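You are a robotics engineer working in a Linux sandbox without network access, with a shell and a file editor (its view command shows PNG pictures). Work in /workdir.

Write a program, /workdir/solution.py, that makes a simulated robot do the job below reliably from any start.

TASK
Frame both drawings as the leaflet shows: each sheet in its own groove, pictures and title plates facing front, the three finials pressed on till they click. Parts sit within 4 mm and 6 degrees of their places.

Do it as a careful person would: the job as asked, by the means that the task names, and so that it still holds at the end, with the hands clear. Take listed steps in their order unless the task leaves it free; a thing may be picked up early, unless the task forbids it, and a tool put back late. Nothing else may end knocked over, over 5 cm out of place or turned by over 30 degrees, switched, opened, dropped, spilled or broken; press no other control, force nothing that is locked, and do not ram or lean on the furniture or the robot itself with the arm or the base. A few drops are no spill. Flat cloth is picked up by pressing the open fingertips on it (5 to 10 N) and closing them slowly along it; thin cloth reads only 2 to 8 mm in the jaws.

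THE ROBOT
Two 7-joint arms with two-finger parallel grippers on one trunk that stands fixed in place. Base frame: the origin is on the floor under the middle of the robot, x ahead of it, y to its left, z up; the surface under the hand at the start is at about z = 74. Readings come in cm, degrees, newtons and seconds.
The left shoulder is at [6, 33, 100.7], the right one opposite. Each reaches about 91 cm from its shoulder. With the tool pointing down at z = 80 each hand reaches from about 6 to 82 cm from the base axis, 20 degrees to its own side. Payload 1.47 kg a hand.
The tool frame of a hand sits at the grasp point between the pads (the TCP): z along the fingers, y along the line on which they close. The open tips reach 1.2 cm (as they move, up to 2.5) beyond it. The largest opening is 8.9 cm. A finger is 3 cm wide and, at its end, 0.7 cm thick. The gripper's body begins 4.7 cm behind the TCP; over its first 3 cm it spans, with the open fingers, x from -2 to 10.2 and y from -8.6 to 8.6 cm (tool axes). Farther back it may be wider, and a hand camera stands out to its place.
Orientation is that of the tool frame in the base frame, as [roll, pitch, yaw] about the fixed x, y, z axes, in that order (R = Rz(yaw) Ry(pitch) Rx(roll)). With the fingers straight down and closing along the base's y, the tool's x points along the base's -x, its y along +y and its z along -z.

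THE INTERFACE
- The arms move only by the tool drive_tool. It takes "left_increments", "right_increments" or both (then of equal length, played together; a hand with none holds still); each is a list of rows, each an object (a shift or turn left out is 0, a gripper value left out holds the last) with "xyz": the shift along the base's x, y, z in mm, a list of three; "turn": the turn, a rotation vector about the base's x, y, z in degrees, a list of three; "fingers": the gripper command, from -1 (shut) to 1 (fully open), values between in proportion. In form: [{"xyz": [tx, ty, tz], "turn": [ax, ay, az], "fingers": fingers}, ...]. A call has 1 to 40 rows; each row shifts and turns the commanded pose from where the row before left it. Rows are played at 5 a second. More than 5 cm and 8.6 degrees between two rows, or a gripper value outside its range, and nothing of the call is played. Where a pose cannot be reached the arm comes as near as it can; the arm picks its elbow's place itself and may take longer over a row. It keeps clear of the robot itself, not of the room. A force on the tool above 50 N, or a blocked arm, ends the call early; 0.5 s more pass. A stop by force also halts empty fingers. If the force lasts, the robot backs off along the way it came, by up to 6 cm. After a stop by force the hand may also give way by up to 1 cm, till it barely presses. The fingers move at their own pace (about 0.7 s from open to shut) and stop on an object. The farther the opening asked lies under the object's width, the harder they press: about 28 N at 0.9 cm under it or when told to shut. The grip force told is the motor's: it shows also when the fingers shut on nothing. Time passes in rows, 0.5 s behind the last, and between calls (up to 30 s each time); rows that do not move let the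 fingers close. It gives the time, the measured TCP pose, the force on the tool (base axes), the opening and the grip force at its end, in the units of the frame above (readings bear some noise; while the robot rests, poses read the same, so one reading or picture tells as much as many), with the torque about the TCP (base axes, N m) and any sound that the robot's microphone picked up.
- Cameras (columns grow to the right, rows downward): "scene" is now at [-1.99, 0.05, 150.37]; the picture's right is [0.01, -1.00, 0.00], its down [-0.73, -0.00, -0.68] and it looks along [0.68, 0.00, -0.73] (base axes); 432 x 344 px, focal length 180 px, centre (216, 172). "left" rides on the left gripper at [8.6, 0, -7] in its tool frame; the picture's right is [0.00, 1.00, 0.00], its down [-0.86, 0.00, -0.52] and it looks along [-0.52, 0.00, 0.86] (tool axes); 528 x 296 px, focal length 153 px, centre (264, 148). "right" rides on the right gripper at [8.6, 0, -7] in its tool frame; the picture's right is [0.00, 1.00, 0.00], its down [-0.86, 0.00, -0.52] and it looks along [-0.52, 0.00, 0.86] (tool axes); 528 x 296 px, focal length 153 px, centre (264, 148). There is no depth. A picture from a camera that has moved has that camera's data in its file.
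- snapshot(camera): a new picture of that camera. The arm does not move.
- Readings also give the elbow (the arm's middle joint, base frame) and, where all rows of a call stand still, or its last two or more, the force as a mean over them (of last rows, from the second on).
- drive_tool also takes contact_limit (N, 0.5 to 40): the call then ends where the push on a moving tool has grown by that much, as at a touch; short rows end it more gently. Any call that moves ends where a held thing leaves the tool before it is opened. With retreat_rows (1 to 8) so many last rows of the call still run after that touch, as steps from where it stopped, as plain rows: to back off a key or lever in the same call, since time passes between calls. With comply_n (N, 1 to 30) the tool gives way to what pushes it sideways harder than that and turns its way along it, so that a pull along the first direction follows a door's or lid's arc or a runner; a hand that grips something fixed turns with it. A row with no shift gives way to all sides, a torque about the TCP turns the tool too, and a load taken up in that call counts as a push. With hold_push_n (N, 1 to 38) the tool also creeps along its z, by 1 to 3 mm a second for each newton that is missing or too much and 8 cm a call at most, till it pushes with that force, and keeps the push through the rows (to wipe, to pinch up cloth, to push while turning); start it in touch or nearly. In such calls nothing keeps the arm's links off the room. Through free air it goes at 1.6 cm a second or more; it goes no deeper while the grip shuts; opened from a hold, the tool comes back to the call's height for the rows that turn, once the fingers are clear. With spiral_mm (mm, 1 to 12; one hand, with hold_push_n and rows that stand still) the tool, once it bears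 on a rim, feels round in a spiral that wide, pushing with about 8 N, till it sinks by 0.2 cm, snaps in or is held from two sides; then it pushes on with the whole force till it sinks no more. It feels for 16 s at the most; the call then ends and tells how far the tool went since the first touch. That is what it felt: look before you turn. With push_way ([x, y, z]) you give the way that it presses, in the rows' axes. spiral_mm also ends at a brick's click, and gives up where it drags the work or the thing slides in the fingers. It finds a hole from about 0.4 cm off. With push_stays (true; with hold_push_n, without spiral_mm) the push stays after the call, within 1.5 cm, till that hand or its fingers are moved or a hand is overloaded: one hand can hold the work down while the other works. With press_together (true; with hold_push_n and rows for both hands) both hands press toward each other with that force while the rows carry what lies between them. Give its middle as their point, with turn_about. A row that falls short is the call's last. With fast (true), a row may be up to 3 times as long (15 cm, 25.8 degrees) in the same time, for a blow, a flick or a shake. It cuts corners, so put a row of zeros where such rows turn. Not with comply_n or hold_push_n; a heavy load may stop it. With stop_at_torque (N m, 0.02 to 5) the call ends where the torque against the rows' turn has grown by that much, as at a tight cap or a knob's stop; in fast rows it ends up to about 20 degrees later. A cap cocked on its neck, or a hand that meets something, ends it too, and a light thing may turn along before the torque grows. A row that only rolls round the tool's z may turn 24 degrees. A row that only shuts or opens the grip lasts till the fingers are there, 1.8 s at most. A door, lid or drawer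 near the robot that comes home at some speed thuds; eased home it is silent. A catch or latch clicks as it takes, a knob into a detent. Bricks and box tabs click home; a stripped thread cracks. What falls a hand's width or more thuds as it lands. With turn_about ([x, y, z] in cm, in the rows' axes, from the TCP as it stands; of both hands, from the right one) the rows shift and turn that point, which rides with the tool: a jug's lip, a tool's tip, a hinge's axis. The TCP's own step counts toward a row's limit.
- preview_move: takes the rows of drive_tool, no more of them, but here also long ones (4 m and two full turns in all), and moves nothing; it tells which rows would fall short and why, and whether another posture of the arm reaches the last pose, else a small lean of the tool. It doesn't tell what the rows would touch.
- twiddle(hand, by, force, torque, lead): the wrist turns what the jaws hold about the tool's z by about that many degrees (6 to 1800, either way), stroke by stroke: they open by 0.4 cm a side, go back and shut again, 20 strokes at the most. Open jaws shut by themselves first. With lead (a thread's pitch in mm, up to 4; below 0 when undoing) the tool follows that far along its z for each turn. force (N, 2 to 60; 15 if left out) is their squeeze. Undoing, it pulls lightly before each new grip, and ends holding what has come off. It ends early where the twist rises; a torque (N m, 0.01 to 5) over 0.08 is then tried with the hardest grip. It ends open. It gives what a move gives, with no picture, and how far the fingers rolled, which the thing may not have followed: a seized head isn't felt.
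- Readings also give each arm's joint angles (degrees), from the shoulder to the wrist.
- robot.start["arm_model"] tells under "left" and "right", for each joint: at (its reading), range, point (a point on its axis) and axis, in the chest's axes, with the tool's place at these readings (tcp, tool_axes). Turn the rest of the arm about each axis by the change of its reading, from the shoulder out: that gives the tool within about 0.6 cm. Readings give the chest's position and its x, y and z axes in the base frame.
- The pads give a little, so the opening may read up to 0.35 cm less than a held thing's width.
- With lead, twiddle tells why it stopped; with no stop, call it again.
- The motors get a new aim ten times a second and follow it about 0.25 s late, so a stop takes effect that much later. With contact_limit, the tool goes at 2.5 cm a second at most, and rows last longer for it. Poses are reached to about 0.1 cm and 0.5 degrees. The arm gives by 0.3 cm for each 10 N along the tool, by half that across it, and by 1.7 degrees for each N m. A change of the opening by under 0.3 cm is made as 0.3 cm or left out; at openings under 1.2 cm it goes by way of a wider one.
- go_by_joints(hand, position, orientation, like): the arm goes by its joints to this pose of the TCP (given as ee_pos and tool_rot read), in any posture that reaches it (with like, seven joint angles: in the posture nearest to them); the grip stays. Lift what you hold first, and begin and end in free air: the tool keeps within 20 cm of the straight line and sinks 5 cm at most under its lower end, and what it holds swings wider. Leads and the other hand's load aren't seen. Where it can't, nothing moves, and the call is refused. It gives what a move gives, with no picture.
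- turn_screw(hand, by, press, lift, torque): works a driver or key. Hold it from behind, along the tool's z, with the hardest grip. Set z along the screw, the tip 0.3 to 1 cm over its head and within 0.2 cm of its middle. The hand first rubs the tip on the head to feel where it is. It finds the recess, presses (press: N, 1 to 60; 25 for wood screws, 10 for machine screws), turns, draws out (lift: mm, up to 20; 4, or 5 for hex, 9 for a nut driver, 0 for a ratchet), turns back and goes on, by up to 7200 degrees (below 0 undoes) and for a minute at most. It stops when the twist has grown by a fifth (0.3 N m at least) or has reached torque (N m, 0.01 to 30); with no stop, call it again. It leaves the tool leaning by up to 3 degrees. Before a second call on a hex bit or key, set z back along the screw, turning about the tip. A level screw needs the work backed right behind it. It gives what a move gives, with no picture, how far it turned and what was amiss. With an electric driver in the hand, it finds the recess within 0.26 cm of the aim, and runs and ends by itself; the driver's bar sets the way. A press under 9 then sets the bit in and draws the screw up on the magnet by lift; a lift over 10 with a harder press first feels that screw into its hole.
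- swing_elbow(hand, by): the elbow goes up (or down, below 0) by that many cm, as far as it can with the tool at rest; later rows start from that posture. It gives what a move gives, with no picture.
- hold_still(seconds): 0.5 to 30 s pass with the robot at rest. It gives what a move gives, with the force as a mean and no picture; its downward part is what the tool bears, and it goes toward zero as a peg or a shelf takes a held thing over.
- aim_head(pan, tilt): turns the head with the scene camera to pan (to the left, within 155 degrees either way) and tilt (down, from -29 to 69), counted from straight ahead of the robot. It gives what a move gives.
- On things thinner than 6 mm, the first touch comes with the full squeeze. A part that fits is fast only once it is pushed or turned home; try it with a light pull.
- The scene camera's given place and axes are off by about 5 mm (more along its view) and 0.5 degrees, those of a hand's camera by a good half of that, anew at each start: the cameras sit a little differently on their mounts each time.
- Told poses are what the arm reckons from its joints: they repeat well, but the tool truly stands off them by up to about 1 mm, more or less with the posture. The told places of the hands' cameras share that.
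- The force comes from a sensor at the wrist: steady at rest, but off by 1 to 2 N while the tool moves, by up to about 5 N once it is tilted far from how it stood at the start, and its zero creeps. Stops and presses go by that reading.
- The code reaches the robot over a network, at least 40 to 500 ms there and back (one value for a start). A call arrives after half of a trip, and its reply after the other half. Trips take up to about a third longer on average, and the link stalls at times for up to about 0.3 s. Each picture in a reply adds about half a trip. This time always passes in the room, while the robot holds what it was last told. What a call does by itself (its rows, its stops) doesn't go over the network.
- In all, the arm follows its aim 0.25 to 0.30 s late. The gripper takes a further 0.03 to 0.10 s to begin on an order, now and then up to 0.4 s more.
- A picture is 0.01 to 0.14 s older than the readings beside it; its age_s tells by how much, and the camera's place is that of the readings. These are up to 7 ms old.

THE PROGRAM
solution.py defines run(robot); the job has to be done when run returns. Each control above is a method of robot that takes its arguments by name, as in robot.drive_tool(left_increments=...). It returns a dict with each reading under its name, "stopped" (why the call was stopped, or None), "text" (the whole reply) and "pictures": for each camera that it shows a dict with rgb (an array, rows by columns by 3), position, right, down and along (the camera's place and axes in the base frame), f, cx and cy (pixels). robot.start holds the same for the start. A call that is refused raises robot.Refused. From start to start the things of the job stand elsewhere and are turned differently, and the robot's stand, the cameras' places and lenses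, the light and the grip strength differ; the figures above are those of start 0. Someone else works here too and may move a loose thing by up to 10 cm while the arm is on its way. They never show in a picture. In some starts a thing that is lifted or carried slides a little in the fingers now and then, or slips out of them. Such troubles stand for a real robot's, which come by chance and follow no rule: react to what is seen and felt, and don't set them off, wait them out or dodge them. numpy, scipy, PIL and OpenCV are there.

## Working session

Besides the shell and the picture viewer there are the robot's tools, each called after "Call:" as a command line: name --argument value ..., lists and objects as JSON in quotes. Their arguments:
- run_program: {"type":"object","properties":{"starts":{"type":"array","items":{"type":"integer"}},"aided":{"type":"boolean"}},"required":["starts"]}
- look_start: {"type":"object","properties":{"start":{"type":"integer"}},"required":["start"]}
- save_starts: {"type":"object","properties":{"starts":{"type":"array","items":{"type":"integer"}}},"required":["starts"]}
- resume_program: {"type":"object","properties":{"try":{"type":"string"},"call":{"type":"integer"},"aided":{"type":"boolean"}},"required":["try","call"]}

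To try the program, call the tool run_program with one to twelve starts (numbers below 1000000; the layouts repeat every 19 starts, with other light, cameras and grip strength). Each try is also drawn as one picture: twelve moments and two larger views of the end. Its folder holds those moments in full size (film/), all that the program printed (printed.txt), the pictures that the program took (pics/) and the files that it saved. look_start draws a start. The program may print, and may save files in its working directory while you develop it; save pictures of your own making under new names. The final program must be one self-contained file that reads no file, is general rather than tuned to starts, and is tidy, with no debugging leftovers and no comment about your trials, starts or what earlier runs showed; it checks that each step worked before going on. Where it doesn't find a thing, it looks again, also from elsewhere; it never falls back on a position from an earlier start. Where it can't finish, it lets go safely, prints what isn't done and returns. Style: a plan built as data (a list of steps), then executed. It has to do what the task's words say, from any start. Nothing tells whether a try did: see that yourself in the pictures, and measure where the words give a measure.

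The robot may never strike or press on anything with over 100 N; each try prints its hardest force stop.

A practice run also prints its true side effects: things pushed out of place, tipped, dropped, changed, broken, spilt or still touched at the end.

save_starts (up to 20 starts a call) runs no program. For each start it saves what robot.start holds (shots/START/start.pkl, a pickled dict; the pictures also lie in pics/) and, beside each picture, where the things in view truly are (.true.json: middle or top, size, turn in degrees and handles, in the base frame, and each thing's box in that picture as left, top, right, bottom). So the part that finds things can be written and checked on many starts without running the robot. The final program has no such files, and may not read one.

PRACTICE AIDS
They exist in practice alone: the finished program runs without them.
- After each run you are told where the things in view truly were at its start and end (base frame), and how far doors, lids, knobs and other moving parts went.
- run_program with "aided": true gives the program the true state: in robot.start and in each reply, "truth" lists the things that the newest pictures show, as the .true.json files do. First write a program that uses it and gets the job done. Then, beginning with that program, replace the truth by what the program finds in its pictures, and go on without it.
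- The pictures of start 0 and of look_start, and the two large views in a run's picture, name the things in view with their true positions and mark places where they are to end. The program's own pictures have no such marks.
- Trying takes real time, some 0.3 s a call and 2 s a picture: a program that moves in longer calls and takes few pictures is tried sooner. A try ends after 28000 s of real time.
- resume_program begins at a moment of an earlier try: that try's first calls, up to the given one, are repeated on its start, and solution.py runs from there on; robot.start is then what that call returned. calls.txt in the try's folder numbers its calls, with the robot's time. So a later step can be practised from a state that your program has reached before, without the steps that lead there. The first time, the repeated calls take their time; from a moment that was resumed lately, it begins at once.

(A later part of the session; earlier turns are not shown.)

View /workdir/tmp/m.png

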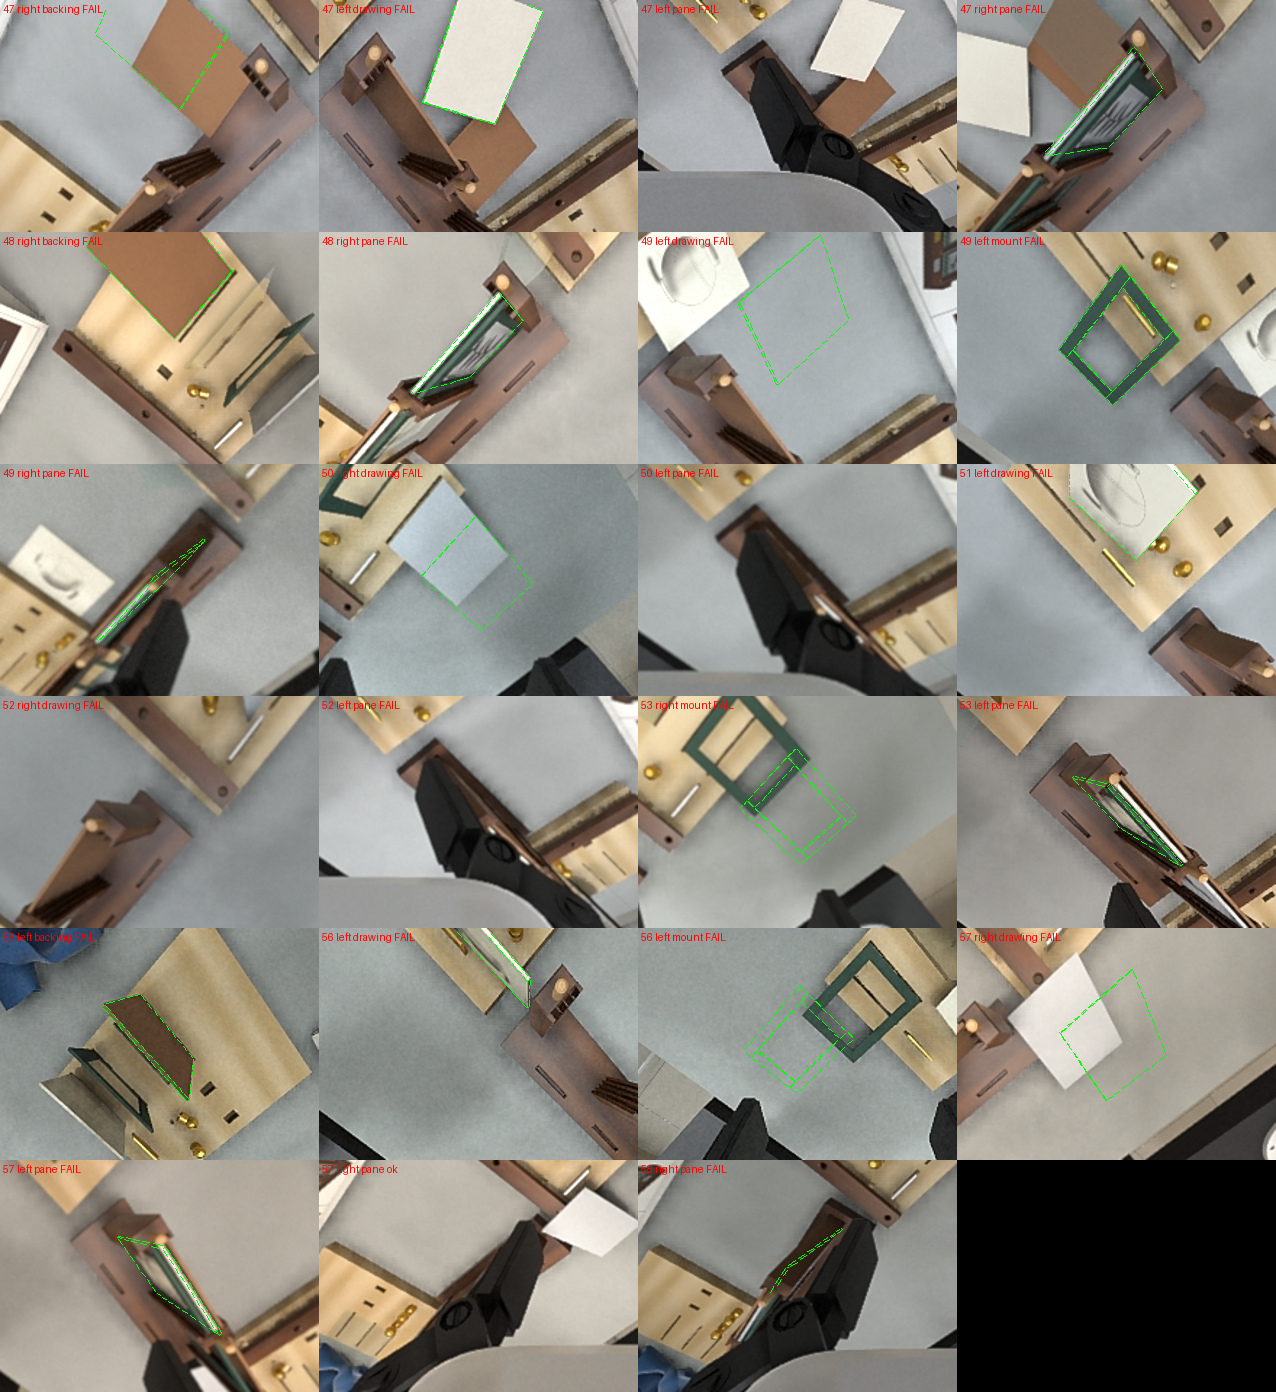

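```bash
cd /workdir; wc -l src/*.py; cat src/a_base.py src/b_arm.py
```

```text
   124 src/a_base.py
   192 src/b_arm.py
   229 src/c_shapes.py
   237 src/d_sight.py
    88 src/e_hunt.py
   133 src/f_parts.py
    68 src/g_shop.py
   187 src/h_motion.py
   321 src/i_find.py
   144 src/j_plinth.py
   323 src/k_fit.py
   189 src/l_sheets.py
    78 src/z_plan.py
  2313 total
"""Builds the standing double picture frame of the leaflet.

Lengths are in cm and angles in degrees; poses are 4 x 4 matrices in the base frame.
"""
import contextlib
import functools
import itertools
from collections import namedtuple

import cv2
import numpy as np
from scipy import sparse
from scipy.sparse.csgraph import dijkstra
from scipy.spatial import ConvexHull
from scipy.spatial.transform import Rotation

# ---------------------------------------------------------------------------- poses

X, Y, Z = np.eye(3)
SAME = np.eye(4)


class Trouble(Exception):
    """Something did not go as planned; the step at hand may be tried again."""


class Slipped(Trouble):
    """The thing in the hand is gone."""


class Blocked(Trouble):
    """Something stands in the way; other steps may clear it."""


def unit(v):
    v = np.asarray(v, float)
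    return v / np.linalg.norm(v)


def pose(place=(0, 0, 0), axes=None):
    result = np.eye(4)
    result[:3, 3] = place
    if axes is not None:
        result[:3, :3] = axes
    return result


def shift(x=0.0, y=0.0, z=0.0):
    return pose((x, y, z))


def spin(axis, degrees):
    return pose(axes=Rotation.from_rotvec(unit(axis) * degrees, degrees=True).as_matrix())


def inverse(a):
    return pose(-a[:3, :3].T @ a[:3, 3], a[:3, :3].T)


def apply(a, points):
    return np.asarray(points, float) @ a[:3, :3].T + a[:3, 3]


def moved(a, by):
    return pose(a[:3, 3] + by, a[:3, :3])


def at_height(a, z):
    return moved(a, Z * (z - a[2, 3]))


def levelled(a, z):
    """The pose that stands upright at a height, where and as turned as the given one."""
    return at_height(pose(a[:3, 3]) @ spin(Z, bearing(a[:3, 0])), z)


def twist(six):
    """The pose of a shift (three values) and a rotation vector in degrees (three more), or many such poses."""
    result = np.tile(SAME, np.shape(six)[:-1] + (1, 1))
    result[..., :3, 3] = six[..., :3]
    result[..., :3, :3] = Rotation.from_rotvec(six[..., 3:], degrees=True).as_matrix()
    return result


def untwist(a):
    return np.r_[a[:3, 3], Rotation.from_matrix(a[:3, :3]).as_rotvec(degrees=True)]


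def between(a, b):
    """The shift and the turn, in base axes, that lead from pose a to pose b."""
    return b[:3, 3] - a[:3, 3], Rotation.from_matrix(b[:3, :3] @ a[:3, :3].T).as_rotvec(degrees=True)


def apart(a, b):
    return tuple(float(np.linalg.norm(part)) for part in between(a, b))


def blend(a, b, share):
    way, turn = between(a, b)
    return pose(a[:3, 3] + share * way, Rotation.from_rotvec(share * turn, degrees=True).as_matrix() @ a[:3, :3])


def wrap(degrees):
    return (degrees + 180.0) % 360.0 - 180.0


def bearing(v):
    return float(np.degrees(np.arctan2(v[1], v[0])))


def heading(degrees):
    return np.array([np.cos(np.radians(degrees)), np.sin(np.radians(degrees)), 0.0])


def frame(place, z, x):
    """The pose at a place with this z axis and its x axis as near to x as can be."""
    z = unit(z)
    x = unit(x - z * np.dot(x, z))
    return pose(place, np.column_stack([x, np.cross(z, x), z]))


def pointing_down(place, camera_side, lean=0.0):
    """A tool pose with the camera toward a bearing and the fingers leaning that way too."""
    return frame(place, -Z, heading(camera_side)) @ spin(Y, lean)


# ---------------------------------------------------------------------------- arms

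FULL_OPENING = 8.9
ROW_SHIFT, ROW_TURN, MOST_ROWS = 4.0, 8.0, 40
ARM_LENGTH, WRIST_BACK, WRIST_ASIDE = 63.6, 24.7, 7.6


def tip_reach(opening):
    """How far the fingertips stand beyond the TCP."""
    return float(np.interp(opening, [0, 1, 2, 3, 4, 6, 7.5, 8.9], [2.45, 2.52, 2.54, 2.5, 2.42, 2.13, 1.76, 1.24]))


class Chain:
    """The joints of one arm, to tell beforehand what it reaches."""

    def __init__(self, start, side):
        model = start["arm_model"][side]
        chest = pose(start["chest position"], np.array(start["chest axes"]).T)
        self.rest = np.array(model["at"])
        self.low, self.high = (np.array(model["range"], float) + (2, -2)).T
        self.low[3] = 35.0
        self.points = apply(chest, model["point"])
        self.axes = np.array([unit(chest[:3, :3] @ axis) for axis in model["axis"]])
        axes = Rotation.from_matrix(np.array(model["tool_axes"]).T).as_matrix()
        self.tool = chest @ pose(model["tcp"], axes)

    def forward(self, joints):
        """The tool's pose, and a point and the direction of each joint's axis."""
        turns = Rotation.from_rotvec(self.axes * (joints - self.rest)[:, None], degrees=True).as_matrix()
        link, points, axes = np.eye(4), [], []
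        for point, axis, turn in zip(self.points, self.axes, turns):
            points.append(apply(link, point))
            axes.append(link[:3, :3] @ axis)
            link = link @ pose(point - turn @ point, turn)
        return link @ self.tool, np.array(points), np.array(axes)

    def solve(self, goal, joints):
        """Joint angles near the given ones that reach the goal well inside their ranges, or None."""
        joints = np.array(joints, float)
        for _ in range(40):
            tool, points, axes = self.forward(joints)
            way, turn = between(tool, goal)
            if np.linalg.norm(way) < 0.05 and np.linalg.norm(turn) < 0.2:
                return joints
            slope = np.vstack([np.radians(np.cross(axes, tool[:3, 3] - points)).T, 0.3 * axes.T])
            for _ in range(2):
                step = slope.T @ np.linalg.solve(slope @ slope.T + 2e-4 * np.eye(6), np.r_[way, 0.3 * turn])
                slope[:, ((joints <= self.low) & (step < 0)) | ((joints >= self.high) & (step > 0))] = 0
            joints = np.clip(joints + step * min(1.0, 25.0 / max(np.abs(step).max(), 1.0)), self.low, self.high)
        return None

    def follow(self, path, joints, leap=40):
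        """The joint angles at the end of a path, or None where the arm does not go along it smoothly."""
        most_roll, least_wrist = max(75, abs(joints[2]) + 10), min(4, joints[5] - 5)
        for goal in path:
            before, joints = joints, self.solve(goal, joints)
            if joints is None or np.abs(joints - before).max() > leap or abs(joints[2]) > most_roll or joints[5] < least_wrist:
                return None
        return joints

    def within_reach(self, goal):
        """The goal, with the tool leaning outward as far as the arm needs that."""
        for _ in range(20):
            arm = apply(goal, -WRIST_BACK * Z) - self.points[0]
            along = arm @ goal[:3, 2]
            if np.hypot(along, np.sqrt(arm @ arm - along ** 2) - WRIST_ASIDE) < ARM_LENGTH:
                break
            goal = pose(goal[:3, 3], (spin(np.cross(arm, Z), 1.5) @ goal)[:3, :3])
        return goal


def strain(joints):
    """How awkward a posture is."""
    _, _, roll, elbow, twirl, wrist, last = np.abs(joints)
    excess = np.array([roll - 30, elbow - 138, 50 - elbow, (twirl - 50) / 2, 30 - joints[5], wrist - 135, (last - 150) / 3])
    return 0.4 * excess.clip(0).sum()


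def lean(tool):
    return float(np.degrees(np.arccos(np.clip(-tool[2, 2], -1, 1))))


def stations(start, *goals, pace=ROW_SHIFT, sweep=ROW_TURN):
    """Poses a row apart on straight lines through the goals."""
    path = []
    for goal in goals:
        way, turn = apart(start, goal)
        count = max(1, int(np.ceil(way / pace - 1e-3)), int(np.ceil(turn / sweep - 1e-3)))
        path += [blend(start, goal, (i + 1) / count) for i in range(count)]
        start = goal
    return path


class Hand:
    """One arm with its gripper. It keeps count of the pose that it was last told."""

    def __init__(self, link, side):
        self.link, self.side = link, side
        self.sign = 1 if side == "left" else -1
        self.chain = Chain(link.robot.start, side)
        self.aim = self.pose
        self.park = pointing_down((34, 42 * self.sign, 110), 90 * self.sign)
        self.rest = self.chain.solve(self.park, (-18, -35, 0, 126, 0, 89, 72))

    def reading(self, name):
        return np.array(self.link.last[f"{self.side}_{name}"], float)

    @property
    def pose(self):
        return pose(self.reading("ee_pos"), Rotation.from_euler("xyz", self.reading("tool_rot"), degrees=True).as_matrix())

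    @property
    def opening(self):
        return float(self.reading("opening"))

    @property
    def joints(self):
        return self.reading("joint angles")

    @property
    def force(self):
        return self.reading("contact_force")

    def drive(self, rows, **options):
        reply = self.link.call("drive_tool", **{f"{self.side}_increments": rows}, **options)
        if reply["stopped"] and "left the tool" in reply["stopped"]:
            self.aim = self.pose
            raise Slipped(f"the {self.side} hand lost what it held")
        return reply["stopped"]

    def move(self, *goals, pace=ROW_SHIFT, opening=None, rest=0, **options):
        """Goes through the goals on straight lines; tells whether something stopped it."""
        path = [self.aim] + stations(self.aim, *goals, pace=pace, sweep=min(5 * pace, ROW_TURN))
        path += [path[-1]] * rest
        for first in range(0, len(path) - 1, MOST_ROWS):
            part = path[first:first + MOST_ROWS + 1]
            rows = [{"xyz": (10 * way).tolist(), "turn": turn.tolist()} for way, turn in map(between, part, part[1:])]
            if opening is not None:
                rows[0]["fingers"] = 2 * opening / FULL_OPENING - 1
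            if self.drive(rows, **options):
                fine = [blend(a, b, share) for a, b in zip(part, part[1:]) for share in np.linspace(0, 1, 21)]
                self.aim = min(fine, key=lambda p: np.dot(apart(p, self.pose), (1.0, 0.05)))
                return True
            self.aim = part[-1]
        return False

    def corrected(self, goal):
        """The pose to tell the hand so that it comes to the goal, given by how much it misses its aim now."""
        return goal @ inverse(self.pose) @ self.aim

    def nudge(self, by, **options):
        return self.move(moved(self.aim, by), **options)

    def fingers(self, opening):
        self.drive([{"fingers": 2 * opening / FULL_OPENING - 1}])

    def swing(self, joints):
        goal = self.chain.forward(np.array(joints, float))[0]
        self.link.call("go_by_joints", hand=self.side, position=goal[:3, 3].tolist(), like=list(map(float, joints)),
                       orientation=Rotation.from_matrix(goal[:3, :3]).as_euler("xyz", degrees=True).tolist())
        self.aim = goal

    def swing_home(self):
        """Goes to the park by the joints, which sets the posture anew. A twisted arm unwinds stretched out."""
        try:
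            self.swing(self.rest)
        except Trouble:
            for joints in np.linspace(self.joints, self.rest, 3):
                self.swing((joints[0], 18, joints[2], 68, 0, 94, joints[6]))
            self.swing(self.rest)


class Link:
    """The robot with its last readings and the sounds heard since they were last asked for."""

    def __init__(self, robot):
        self.robot, self.last, self.sounds = robot, robot.start, []

    def call(self, name, **arguments):
        try:
            self.last = getattr(self.robot, name)(**arguments)
        except self.robot.Refused as refusal:
            raise Trouble(f"{name} was refused: {refusal}") from refusal
        if self.last.get("heard"):
            self.sounds.append(str(self.last["heard"]))
        return self.last

    def heard(self, sound):
        sounds, self.sounds = self.sounds, []
        return any(sound in one for one in sounds)
```

```bash
cd /workdir; cat src/c_shapes.py src/d_sight.py
```

```text
# ---------------------------------------------------------------------------- shapes

Placed = namedtuple("Placed", "shape pose")


class Solid:
    """A convex lump. Each edge is a row of its two ends and the normals of its two faces."""

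    def __init__(self, corners):
        self.corners = np.array(corners, float)
        hull = ConvexHull(self.corners)
        normals = hull.equations[:, :3]
        self.planes = np.unique(hull.equations.round(5), axis=0)
        self.low, self.high = self.corners.min(axis=0), self.corners.max(axis=0)
        self.edges = np.array([[*self.corners[np.delete(hull.simplices[face], k)], normals[face], normals[other]]
                               for face, others in enumerate(hull.neighbors) for k, other in enumerate(others)
                               if face < other and normals[face] @ normals[other] < 0.9999])

    def distance(self, points):
        """Roughly how far points lie outside; below zero inside."""
        return (points @ self.planes[:, :3].T + self.planes[:, 3]).max(axis=-1)

    def hides(self, eye, points):
        """Which points lie behind or inside it, seen from the eye."""
        at_eye = self.planes[:, :3] @ eye + self.planes[:, 3] + 0.02
        at_point = points @ self.planes[:, :3].T + self.planes[:, 3] + 0.02
        with np.errstate(divide="ignore", invalid="ignore"):
            crossing = at_eye / (at_eye - at_point)
        enters = np.where(at_point < at_eye, crossing, 0.0).max(axis=1)
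        leaves = np.where(at_point > at_eye, crossing, 1.0).min(axis=1)
        return (enters < leaves) & ~((at_eye > 0) & (at_point > 0)).any(axis=1)


def corners(xs, ys, zs):
    return np.array(list(itertools.product(xs, ys, zs)), float)


def box(width, depth, bottom, top, x=0.0, y=0.0):
    return Solid(corners((x - width / 2, x + width / 2), (y - depth / 2, y + depth / 2), (bottom, top)))


def circle(x, y, z, radius, count=12):
    return np.array([(x, y, z) + radius * heading(360 * i / count) for i in range(count)])


def oblong(x, y, z, width, depth):
    return np.array([(x + i * width / 2, y + j * depth / 2, z) for i, j in ((-1, -1), (1, -1), (1, 1), (-1, 1))])


def turned(*rings):
    """A round solid about z, from rings given as (height, radius)."""
    return Solid(np.vstack([circle(0, 0, z, radius, 16) for z, radius in rings]))


class Shape:
    """Solids, each with the name of its colour, and the rims of the holes in their top faces."""

    def __init__(self, *pieces, holes=()):
        self.colours, self.solids = zip(*pieces)
        rims = [[a, b, Z, Z] for hole in holes for a, b in zip(hole, np.roll(hole, 1, axis=0))]
        self.edges = np.vstack([solid.edges for solid in self.solids] + [np.reshape(rims, (-1, 4, 3))])
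        self.corners = np.vstack([solid.corners for solid in self.solids])
        self.low, self.high = self.corners.min(axis=0), self.corners.max(axis=0)
        self.middle = (self.low + self.high) / 2
        self.radius = np.linalg.norm(self.high - self.low) / 2
        self.flat = (self.high - self.low).min() < 0.5

    def distance(self, points):
        return np.min([solid.distance(points) for solid in self.solids], axis=0)

    def bulk(self):
        """For tests of clearance: sixteen corners of each solid, and the directions of all faces."""
        lumps = [solid if len(solid.corners) <= 16 else Solid(corners(*zip(solid.low, solid.high))) for solid in self.solids]
        normals = np.vstack([solid.planes[:, :3] for solid in lumps])
        normals = np.unique((normals * np.sign(normals @ (1, 0.01, 0.1))[:, None]).round(3), axis=0)
        return np.array([np.resize(solid.corners, (16, 3)) for solid in lumps]), normals

    def filling(self):
        """Points spread through the solids that have the shape's main colour."""
        points = np.random.default_rng(0).uniform(self.low, self.high, (600, 3))
        main = [solid.distance(points) for colour, solid in zip(self.colours, self.solids) if colour == self.colours[0]]
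        return points[np.min(main, axis=0) < 0][:80]

    def halo(self):
        """Points a little outside its outline as seen from the front."""
        points = np.random.default_rng(0).uniform(self.low - 1.2, self.high + 1.2, (1200, 3)) * (1, 0, 1)
        return points[abs(self.distance(points) - 0.8) < 0.4][:50]


TABLE = 74.0
POST_PITCH, POST_LINE, POST_HEIGHT, PIN_HEIGHT = 12.2, 1.4, 13.6, 2.1
SHEET_WIDTH, SHEET_HEIGHT, SHEET_THICKNESS, GROOVE_PITCH = 10.8, 13.5, 0.3, 0.62
PLATE_LINE, RAIL_THICKNESS = -3.1, 1.2

# Each shape has its origin where it bears on what carries it; its front is its -y side.
PLINTH = Shape(("walnut", box(29.0, 9.2, -2.25, 0)),
               holes=[oblong(i * POST_PITCH, POST_LINE, 0, 1.3, 1.9) for i in (-1, 0, 1)]
               + [oblong(i * POST_PITCH / 2, PLATE_LINE, 0, 5.8, 0.45) for i in (-1, 1)])
POST = Shape(("walnut", box(2.2, 3.0, 0, POST_HEIGHT)), ("walnut", box(1.2, 1.8, -1.5, 0)),
             ("beech", turned((POST_HEIGHT, 0.4), (POST_HEIGHT + PIN_HEIGHT, 0.4))))
RAIL = Shape(("walnut", box(27.2, 3.2, 0, RAIL_THICKNESS)),
             holes=[circle(i * POST_PITCH, 0, RAIL_THICKNESS, 0.5) for i in (-1, 0, 1)])
FINIAL = Shape(("gold", turned((0, 0.84), (1.15, 0.84))),
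               ("gold", turned((1.36, 0.55), (1.69, 0.84), (2.14, 0.95), (2.59, 0.84), (3.0, 0.4))))
TUFT = Shape(("cloth", box(3, 3, -1, 1)))


def sheet(colour):
    return Shape((colour, box(SHEET_WIDTH, SHEET_THICKNESS, 0, SHEET_HEIGHT)))


def window_mount(border=1.5):
    inner = SHEET_WIDTH - 2 * border
    sides = [box(border, SHEET_THICKNESS, 0, SHEET_HEIGHT, x=i * (SHEET_WIDTH - border) / 2) for i in (-1, 1)]
    bars = [box(inner, SHEET_THICKNESS, z, z + border) for z in (0, SHEET_HEIGHT - border)]
    return Shape(*[("green", solid) for solid in sides + bars])


def title_plate(colour):
    return Shape((colour, box(5.6, 0.3, -1.0, 1.8)))


SHEET_SLOTS = {"drawing": -10.5, "mount": -6.0, "pane": -1.5, "backing": 3.0}


def rack(sign):
    slots = [oblong(x, 6 * sign, 0, 0.4, 11.0) for x in SHEET_SLOTS.values()]
    return Shape(("beech", box(27.7, 24.9, -1.65, 0)), holes=slots)


@functools.cache
def gripper(opening):
    """The fingers, their links, the body and the camera, in the tool's frame."""
    half, tip = opening / 2, tip_reach(opening)
    solids = []
    for side in (-1, 1):
        solids += [Solid(corners((-1.5, 1.5), (side * half, side * (half + 0.7)), (tip - 3.7, tip))),
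                   Solid(corners((-1.5, 1.5), (side * half, side * (half + 1.35)), (tip - 3.7, tip - 1.3))),
                   Solid(np.vstack([corners((-1.5, 1.5), (side * half, side * (half + 2.0)), (tip - 3.5,)),
                                    corners((-1.5, 1.5), (side * 0.3, side * (half / 2 + 5.9)), (-4.7, -6.0))]))]
    solids += [Solid(np.vstack([corners((-2.3, 2.3), (-4.5, 4.5), (-4.7,)), corners((-3.3, 3.3), (-5.2, 5.2), (-7, -14))])),
               box(2.5, 3.8, -14, -8.5, x=-4.25), box(3.0, 3.0, -10, -6.4, x=9.6), box(8.0, 3.0, -12, -9, x=6)]
    return Shape(*[("black", solid) for solid in solids])


@functools.cache
def limb(length):
    return Shape(("white", turned((-4, 6.0), (length + 4, 6.0))))


def limbs(chain, joints):
    """The upper arm, the forearm and the wrist as placed shapes."""
    tool, points, _ = chain.forward(joints)
    ends = [points[0], points[3], points[4], apply(tool, -19 * Z)]
    return [Placed(limb(round(np.linalg.norm(b - a))), frame(a, b - a, X + Y + Z / 7)) for a, b in zip(ends, ends[1:])]


def screened(eye, points, things):
    """Which points lie behind these placed shapes, seen from the eye."""
    rays = points - eye
    rays /= np.linalg.norm(rays, axis=1, keepdims=True)
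    result = np.zeros(len(points), bool)
    for shape, at in things:
        to_middle = apply(at, shape.middle) - eye
        near = np.flatnonzero(to_middle @ to_middle - (rays @ to_middle) ** 2 < shape.radius ** 2)
        if len(near):
            back = inverse(at)
            local_eye, local = apply(back, eye), apply(back, points[near])
            for colour, solid in zip(shape.colours, shape.solids):
                if colour != "glass" and solid.distance(local_eye) > 0:
                    result[near] |= solid.hides(local_eye, local)
    return result


class Obstacles:
    """Placed shapes, each solid taken as the box around it."""

    def __init__(self, things):
        self.frames = np.array([at @ pose((s.low + s.high) / 2) for shape, at in things for s in shape.solids])
        self.halves = np.array([(s.high - s.low) / 2 for shape, _ in things for s in shape.solids])

    def gap(self, shape, at, most=4.0):
        """How far a shape at this pose keeps from all of them; below zero where it overlaps one."""
        local = inverse(at) @ self.frames
        outside = np.abs(np.einsum("mji,mj->mi", local[:, :3, :3], shape.middle - local[:, :3, 3])) - self.halves
        near = np.linalg.norm(outside.clip(0), axis=1) < shape.radius + most
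        if not near.any():
            return most
        lumps, normals = shape.bulk
        sides, middles = local[near, :3, :3].transpose(0, 2, 1), local[near, :3, 3]
        crossed = np.cross(sides[:, :, None], np.eye(3)).reshape(-1, 9, 3) + 1e-6
        axes = np.concatenate([sides, crossed, np.broadcast_to(normals, (len(sides),) + normals.shape)], axis=1)
        axes = axes / np.linalg.norm(axes, axis=2, keepdims=True)
        extent = (np.abs(axes @ sides.transpose(0, 2, 1)) * self.halves[near, None]).sum(axis=2)
        spans = (lumps @ axes.reshape(-1, 3).T - np.einsum("maj,mj->ma", axes, middles).ravel())
        apartness = np.maximum(spans.min(axis=1), -spans.max(axis=1)).reshape(-1, *extent.shape) - extent
        return min(most, float(apartness.max(axis=2).min()))


class Body:
    """A thing of the job. Its place is kept relative to what carries it: another body, a hand or nothing."""

    def __init__(self, name, shape, place=None, carrier=None):
        self.name, self.shape, self.place, self.carrier = name, shape, place, carrier
        self.complaints = 0

    @property
    def known(self):
        return self.place is not None and getattr(self.carrier, "known", True)

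    @property
    def pose(self):
        return self.place if self.carrier is None else self.carrier.pose @ self.place

    @property
    def middle(self):
        return apply(self.pose, self.shape.middle)

    @property
    def placed(self):
        return Placed(self.shape, self.pose)

    def put(self, at, carrier=None):
        self.place, self.carrier = at if carrier is None else inverse(carrier.pose) @ at, carrier


# ---------------------------------------------------------------------------- fitting edges to pictures

Probes = namedtuple("Probes", "points pixels normals lengths peaks weights")
Fit = namedtuple("Fit", "pose length support share matches")

# A material's ranges of warmth and of greenness, and how much its lightness and warmth count as greenness.
# The faint ones hardly differ from the table.
Colour = namedtuple("Colour", "warmth greenness by_lightness by_warmth faint", defaults=[0.0, 0.0, False])
COLOURS = {"walnut": Colour((0.15, 1.0), (-0.4, -0.025), 0.06), "board": Colour((0.45, 0.8), (-0.12, -0.025), 0.06),
           "beech": Colour((0.15, 1.0), (-0.2, 0.3)), "gold": Colour((0.45, 2.5), (0.1, 0.7)),
           "green": Colour((-0.4, 0.31), (0.065, 0.4), -0.025), "cream": Colour((0.08, 0.25), (-0.015, 0.025), 0.0, -0.12),
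           "cloth": Colour((-3.0, -0.35), (-0.5, 0.5)), "silver": Colour((-0.15, 0.3), (-0.03, 0.045), faint=True),
           "blue": Colour((-0.2, 0.14), (-0.045, -0.006), -0.015, -0.12, True),
           "glass": Colour((-0.2, 0.9), (0.012, 0.07), 0.0, -0.12, True)}


class Camera:
    """What has been learnt of a camera: how it truly sits on its mount, and its colour cast."""

    def __init__(self, name):
        self.name, self.offset, self.white = name, np.eye(4), None


class View:
    """One picture, with the robot's own parts as they stood in it."""

    def __init__(self, camera, picture, screens):
        self.camera, self.screens = camera, screens
        self.rgb = picture["rgb"].astype(np.float32)
        axes = np.column_stack([picture[key] for key in ("right", "down", "along")])
        self.told = pose(picture["position"], Rotation.from_matrix(axes).as_matrix())
        self.focal, self.centre = picture["f"], np.array([picture["cx"], picture["cy"]])
        self.size = np.array(self.rgb.shape[1::-1])

    @property
    def pose(self):
        return self.told @ self.camera.offset

    def project(self, points, at=None):
        """Pixels and depths of points in the base frame."""
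        local = apply(inverse(self.pose if at is None else at), points)
        depth = np.maximum(local[..., 2], 0.5)
        return self.centre + self.focal * local[..., :2] / depth[..., None], local[..., 2]

    def shows(self, pixels, depth, margin=2):
        return (depth > 1.0) & ((pixels > margin) & (pixels < self.size - margin)).all(axis=-1)

    def sample(self, image, pixels):
        where = (pixels - 0.5).astype(np.float32).reshape(len(pixels), -1, 2)
        values = cv2.remap(image, where, None, cv2.INTER_CUBIC, borderMode=cv2.BORDER_REPLICATE)
        return values.reshape(pixels.shape[:-1] + image.shape[2:])

    def hidden(self, points, things):
        """Which points are screened by the robot or by these placed shapes."""
        return screened(self.pose[:3, 3], points, list(things) + self.screens)

    def table(self):
        """The colours that it shows at points spread over the table."""
        points = corners(np.arange(26, 80, 2), np.arange(-44, 45, 2), [TABLE])
        pixels, depth = self.project(points)
        pixels = pixels[self.shows(pixels, depth) & ~self.hidden(points, [])]
        return 1 + (self.sample(self.rgb, pixels).clip(0) if len(pixels) > 10 else self.rgb.reshape(-1, 3))

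    def balance(self):
        """Learns the camera's colour cast from the grey of the table."""
        self.camera.white = np.median(self.table / self.table.mean(axis=1, keepdims=True), axis=0)

    def tints(self):
        """For each pixel its lightness, warmth (red against blue) and greenness, as logarithms against the table."""
        smooth = cv2.GaussianBlur(self.rgb, (0, 0), 0.6) / self.camera.white
        red, green, blue = cv2.split(np.log(smooth + 8).astype(np.float32))
        grey = np.log(np.percentile(self.table.mean(axis=1), 65) + 8)
        return (red + green + blue) / 3 - grey, red - blue, green - (red + blue) / 2

    def likeness(self, colour):
        """For each pixel, from 0 to 1, how well it has the colour."""
        lightness, warmth, greenness = self.tints
        colour, result = COLOURS[colour], 1.0
        greenness = greenness + colour.by_lightness * lightness + colour.by_warmth * warmth
        if colour.faint:
            greenness = cv2.GaussianBlur(greenness, (0, 0), 1.0)
        for tint, (low, high), soft in zip((warmth, greenness), colour, (0.06, 0.008 if colour.faint else 0.015)):
            result = result * np.clip(np.minimum(tint - low, high - tint) / soft + 0.5, 0, 1)
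        return result

    def cover(self, things, colours=None, rim=1):
        """A mask of the pixels that the solids of these colours take up, with a rim around them."""
        mask = np.zeros(self.rgb.shape[:2], np.uint8)
        for shape, at in things:
            for colour, solid in zip(shape.colours, shape.solids):
                pixels, depth = self.project(apply(at, solid.corners))
                if (colours is None or colour in colours) and depth.max() > 1 and depth.min() > -3:
                    cv2.fillConvexPoly(mask, cv2.convexHull((pixels - 0.5).round().astype(np.int32)), 1)
        return cv2.dilate(mask, np.ones((2 * rim + 1, 2 * rim + 1))) > 0

    def slope(self, points, normals, about, at=None):
        """Pixels by which edge points move along their normals for each cm and degree of a twist of frame `about`."""
        at = self.pose if at is None else at
        local = apply(inverse(at), points)
        tilt = -(normals * local[:, :2]).sum(axis=1) / local[:, 2]
        way = (np.column_stack([normals, tilt]) * self.focal / local[:, 2:]) @ at[:3, :3].T
        return np.hstack([way @ about[:3, :3], np.radians(np.cross(points - about[:3, 3], way)) @ about[:3, :3]])

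    def probe(self, things, others, reach):
        """Cuts the visible edges of placed shapes into short pieces and finds the colour steps across each."""
        edges = np.vstack([np.concatenate([apply(at, shape.edges[:, :2]), shape.edges[:, 2:] @ at[:3, :3].T], axis=1)
                           for shape, at in things])
        facing = np.einsum("nkj,nj->nk", edges[:, 2:], self.pose[:3, 3] - edges[:, 0]) > 0
        bend = (edges[:, 2] * edges[:, 3]).sum(axis=1)
        rounded = (bend > 0.6) & (bend < 0.99995)
        ends = edges[np.where(rounded, facing.sum(axis=1) == 1, facing.any(axis=1)), :2]
        pixels, depth = self.project(ends)
        spans = np.minimum(np.linalg.norm(pixels[:, 1] - pixels[:, 0], axis=1), 400)
        counts = np.where((depth.max(axis=1) > 1) & (spans > 0.5), np.ceil(spans / 7), 0).astype(int)
        edge = np.repeat(np.arange(len(ends)), counts)
        piece = np.arange(len(edge)) - np.repeat(np.cumsum(counts) - counts, counts)
        shares = (piece[:, None] + np.linspace(0.1, 0.9, 5)) / counts[edge, None]
        points = ends[edge, :1] + shares[..., None] * (ends[edge, 1:] - ends[edge, :1])
        pixels, depth = self.project(points)
        keep = self.shows(pixels, depth).all(axis=1)
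        keep[keep] = ~self.hidden(points[keep, ::2].reshape(-1, 3), things + others).reshape(-1, 3).any(axis=1)
        if not keep.any():
            return None
        points, pixels = points[keep, 2], pixels[keep]
        along = pixels[:, -1] - pixels[:, 0]
        lengths = np.linalg.norm(along, axis=1) + 1e-6
        normals = along[:, ::-1] * (-1, 1) / lengths[:, None]
        offsets = np.arange(-reach - 1.5, reach + 1.6, 0.5)
        profile = self.sample(self.rgb, pixels[:, None] + offsets[:, None, None] * normals[:, None, None]).mean(axis=2)
        step = np.linalg.norm(profile[:, 2:] - profile[:, :-2], axis=2)
        before, here, after = step[:, :-2], step[:, 1:-1], step[:, 2:]
        strength = np.where((here > before) & (here >= after), here, 0)
        places = offsets[2:-2] + 0.25 * (after - before) / np.maximum(2 * here - before - after, 1e-3)
        best = np.argsort(-strength, axis=1)[:, :4]
        strength = np.take_along_axis(strength, best, axis=1)
        weights = strength ** 2 / (strength ** 2 + 6.0 ** 2) * np.sqrt(strength / (strength[:, :1] + 1e-6))
        return Probes(points, pixels[:, 2], normals, np.minimum(lengths / 5.6, 1.5),
                      np.take_along_axis(places, best, axis=1), weights)


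def agreement(offsets, peaks, weights, blur):
    """How well each probe, moved by its offset, meets each of its colour steps."""
    return weights * np.exp(-0.5 * ((offsets[..., None] - peaks) / blur) ** 2)


def settle(slope, peaks, weights, lengths, start, prior, blurs):
    """Moves the unknowns (in units of their spread) till the probes lie on the steps nearest to them."""
    x, rows = start, np.arange(len(peaks))
    for blur in blurs:
        met = agreement(slope @ x, peaks, weights, blur)
        nearest = met.argmax(axis=1)
        weight = lengths * met[rows, nearest] / max(blur, 0.7) ** 2
        x = np.linalg.solve((slope.T * weight) @ slope + np.eye(len(x)), slope.T @ (weight * peaks[rows, nearest]) - prior)
    return x


def fit_edges(pieces, start, spread, views, others, about=None, focus=np.inf):
    """The pose near `start` at which the edges of the pieces (shapes placed in its frame) match the views.

    `spread` holds the likely error along and about each axis of the frame `about`; edges count
    less where they are farther from it than `focus`.
    """
    about = start if about is None else about
    spread, total, random = np.array(spread, float), np.zeros(6), np.random.default_rng(0)
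    extent = max(np.linalg.norm(apply(start @ at, shape.middle) - about[:3, 3]) + shape.radius for shape, at in pieces)
    doubt = spread[:3].max() + np.radians(spread[3:].max()) * extent / 2
    for stage in range(3):
        at = about @ twist(total * spread) @ inverse(about) @ start
        things = [Placed(shape, at @ local) for shape, local in pieces]
        found = []
        for view in views:
            scale = view.focal / max(np.linalg.norm(view.pose[:3, 3] - about[:3, 3]), 8.0)
            probes = view.probe(things, others, np.clip(2.5 * doubt * scale, 3, 24) if stage == 0 else 3)
            if probes is not None:
                nearness = 1 / (1 + (np.linalg.norm(probes.points - about[:3, 3], axis=1) / focus) ** 4)
                found.append((view, probes._replace(lengths=probes.lengths * nearness)))
        if not found:
            return Fit(start, 0.0, 0.0, 0.0, [])
        slope = np.vstack([view.slope(p.points, p.normals, about) for view, p in found]) * spread
        peaks, weights, lengths = (np.concatenate([getattr(p, key) for _, p in found]) for key in ("peaks", "weights", "lengths"))
        starts = [np.zeros(6)]
        if stage == 0:
            tries = random.normal(size=(1500, 6))
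            blur = np.clip(0.4 * np.median(np.linalg.norm(slope, axis=1)), 0.8, 3.0)
            scores = agreement(tries @ slope.T, peaks, weights, blur).max(axis=2) @ lengths
            starts += list(tries[np.argsort(-scores)[:12]])
        blurs = (blur, blur, 0.7 * blur + 0.2, 1.0, 0.8, 0.8) if stage == 0 else (1.0, 0.8, 0.6, 0.6)
        ends = [settle(slope, peaks, weights, lengths, x, total, blurs) for x in starts]
        step = max(ends, key=lambda x: agreement(slope @ x, peaks, weights, 0.7).max(axis=1) @ lengths - 0.3 * x @ x)
        total = total + step
    matches, support = [], 0.0
    for view, p in found:
        met = agreement(view.slope(p.points, p.normals, about) * spread @ step, p.peaks, p.weights, 0.7)
        offsets = p.peaks[np.arange(len(met)), met.argmax(axis=1)]
        weight = met.max(axis=1) * p.lengths
        matches.append((view, apply(inverse(at), p.points), p.pixels + offsets[:, None] * p.normals, p.normals, weight))
        support += weight.sum()
    return Fit(about @ twist(total * spread) @ inverse(about) @ start, lengths.sum(), support, support / lengths.sum(), matches)


MOUNT_DOUBT = np.array([0.3, 0.3, 0.4, 0.35, 0.35, 0.35])
ARM_DOUBT = np.array([0.05, 0.05, 0.05, 0.08, 0.08, 0.08])
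ON_TABLE = np.array([1.0, 1.0, 0.02, 0.02, 0.02, 2.0])


def calibrate(camera, sightings):
    """Finds how a camera sits on its mount, and returns the corrected poses of the things that it saw.

    A sighting is a thing's pose, the spread of that pose and its matches in some views.
    """
    views = list({id(match[0]): match[0] for _, _, matches in sightings for match in matches}.values())
    spreads = np.array([MOUNT_DOUBT] + [ARM_DOUBT] * len(views) + [spread for _, spread, _ in sightings])
    x = np.zeros_like(spreads)
    for blur in (6.0, 2.0, 1.0, 0.6, 0.5, 0.5):
        changes = [twist(six) for six in x * spreads]
        system, pull = np.eye(x.size), -x.ravel()
        for thing, (at, _, matches) in enumerate(sightings, 1 + len(views)):
            at = at @ changes[thing]
            for view, local, pixels, normals, weight in matches:
                shot = 1 + views.index(view)
                eye = view.told @ changes[0] @ changes[shot]
                points = apply(at, local)
                miss = ((pixels - view.project(points, eye)[0]) * normals).sum(axis=1)
                slope = np.zeros((len(points),) + x.shape)
                slope[:, 0] = slope[:, shot] = -view.slope(points, normals, eye, eye)
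                slope[:, thing] = view.slope(points, normals, at, eye)
                slope = (slope * spreads).reshape(len(points), -1)
                weighted = slope.T * (weight / (1 + (miss / blur) ** 2) / 0.6 ** 2)
                system += weighted @ slope
                pull += weighted @ miss
        x += np.linalg.solve(system, pull).reshape(x.shape)
    camera.offset = twist(x[0] * spreads[0])
    return [at @ twist(six) for (at, _, _), six in zip(sightings, (x * spreads)[1 + len(views):])]
```

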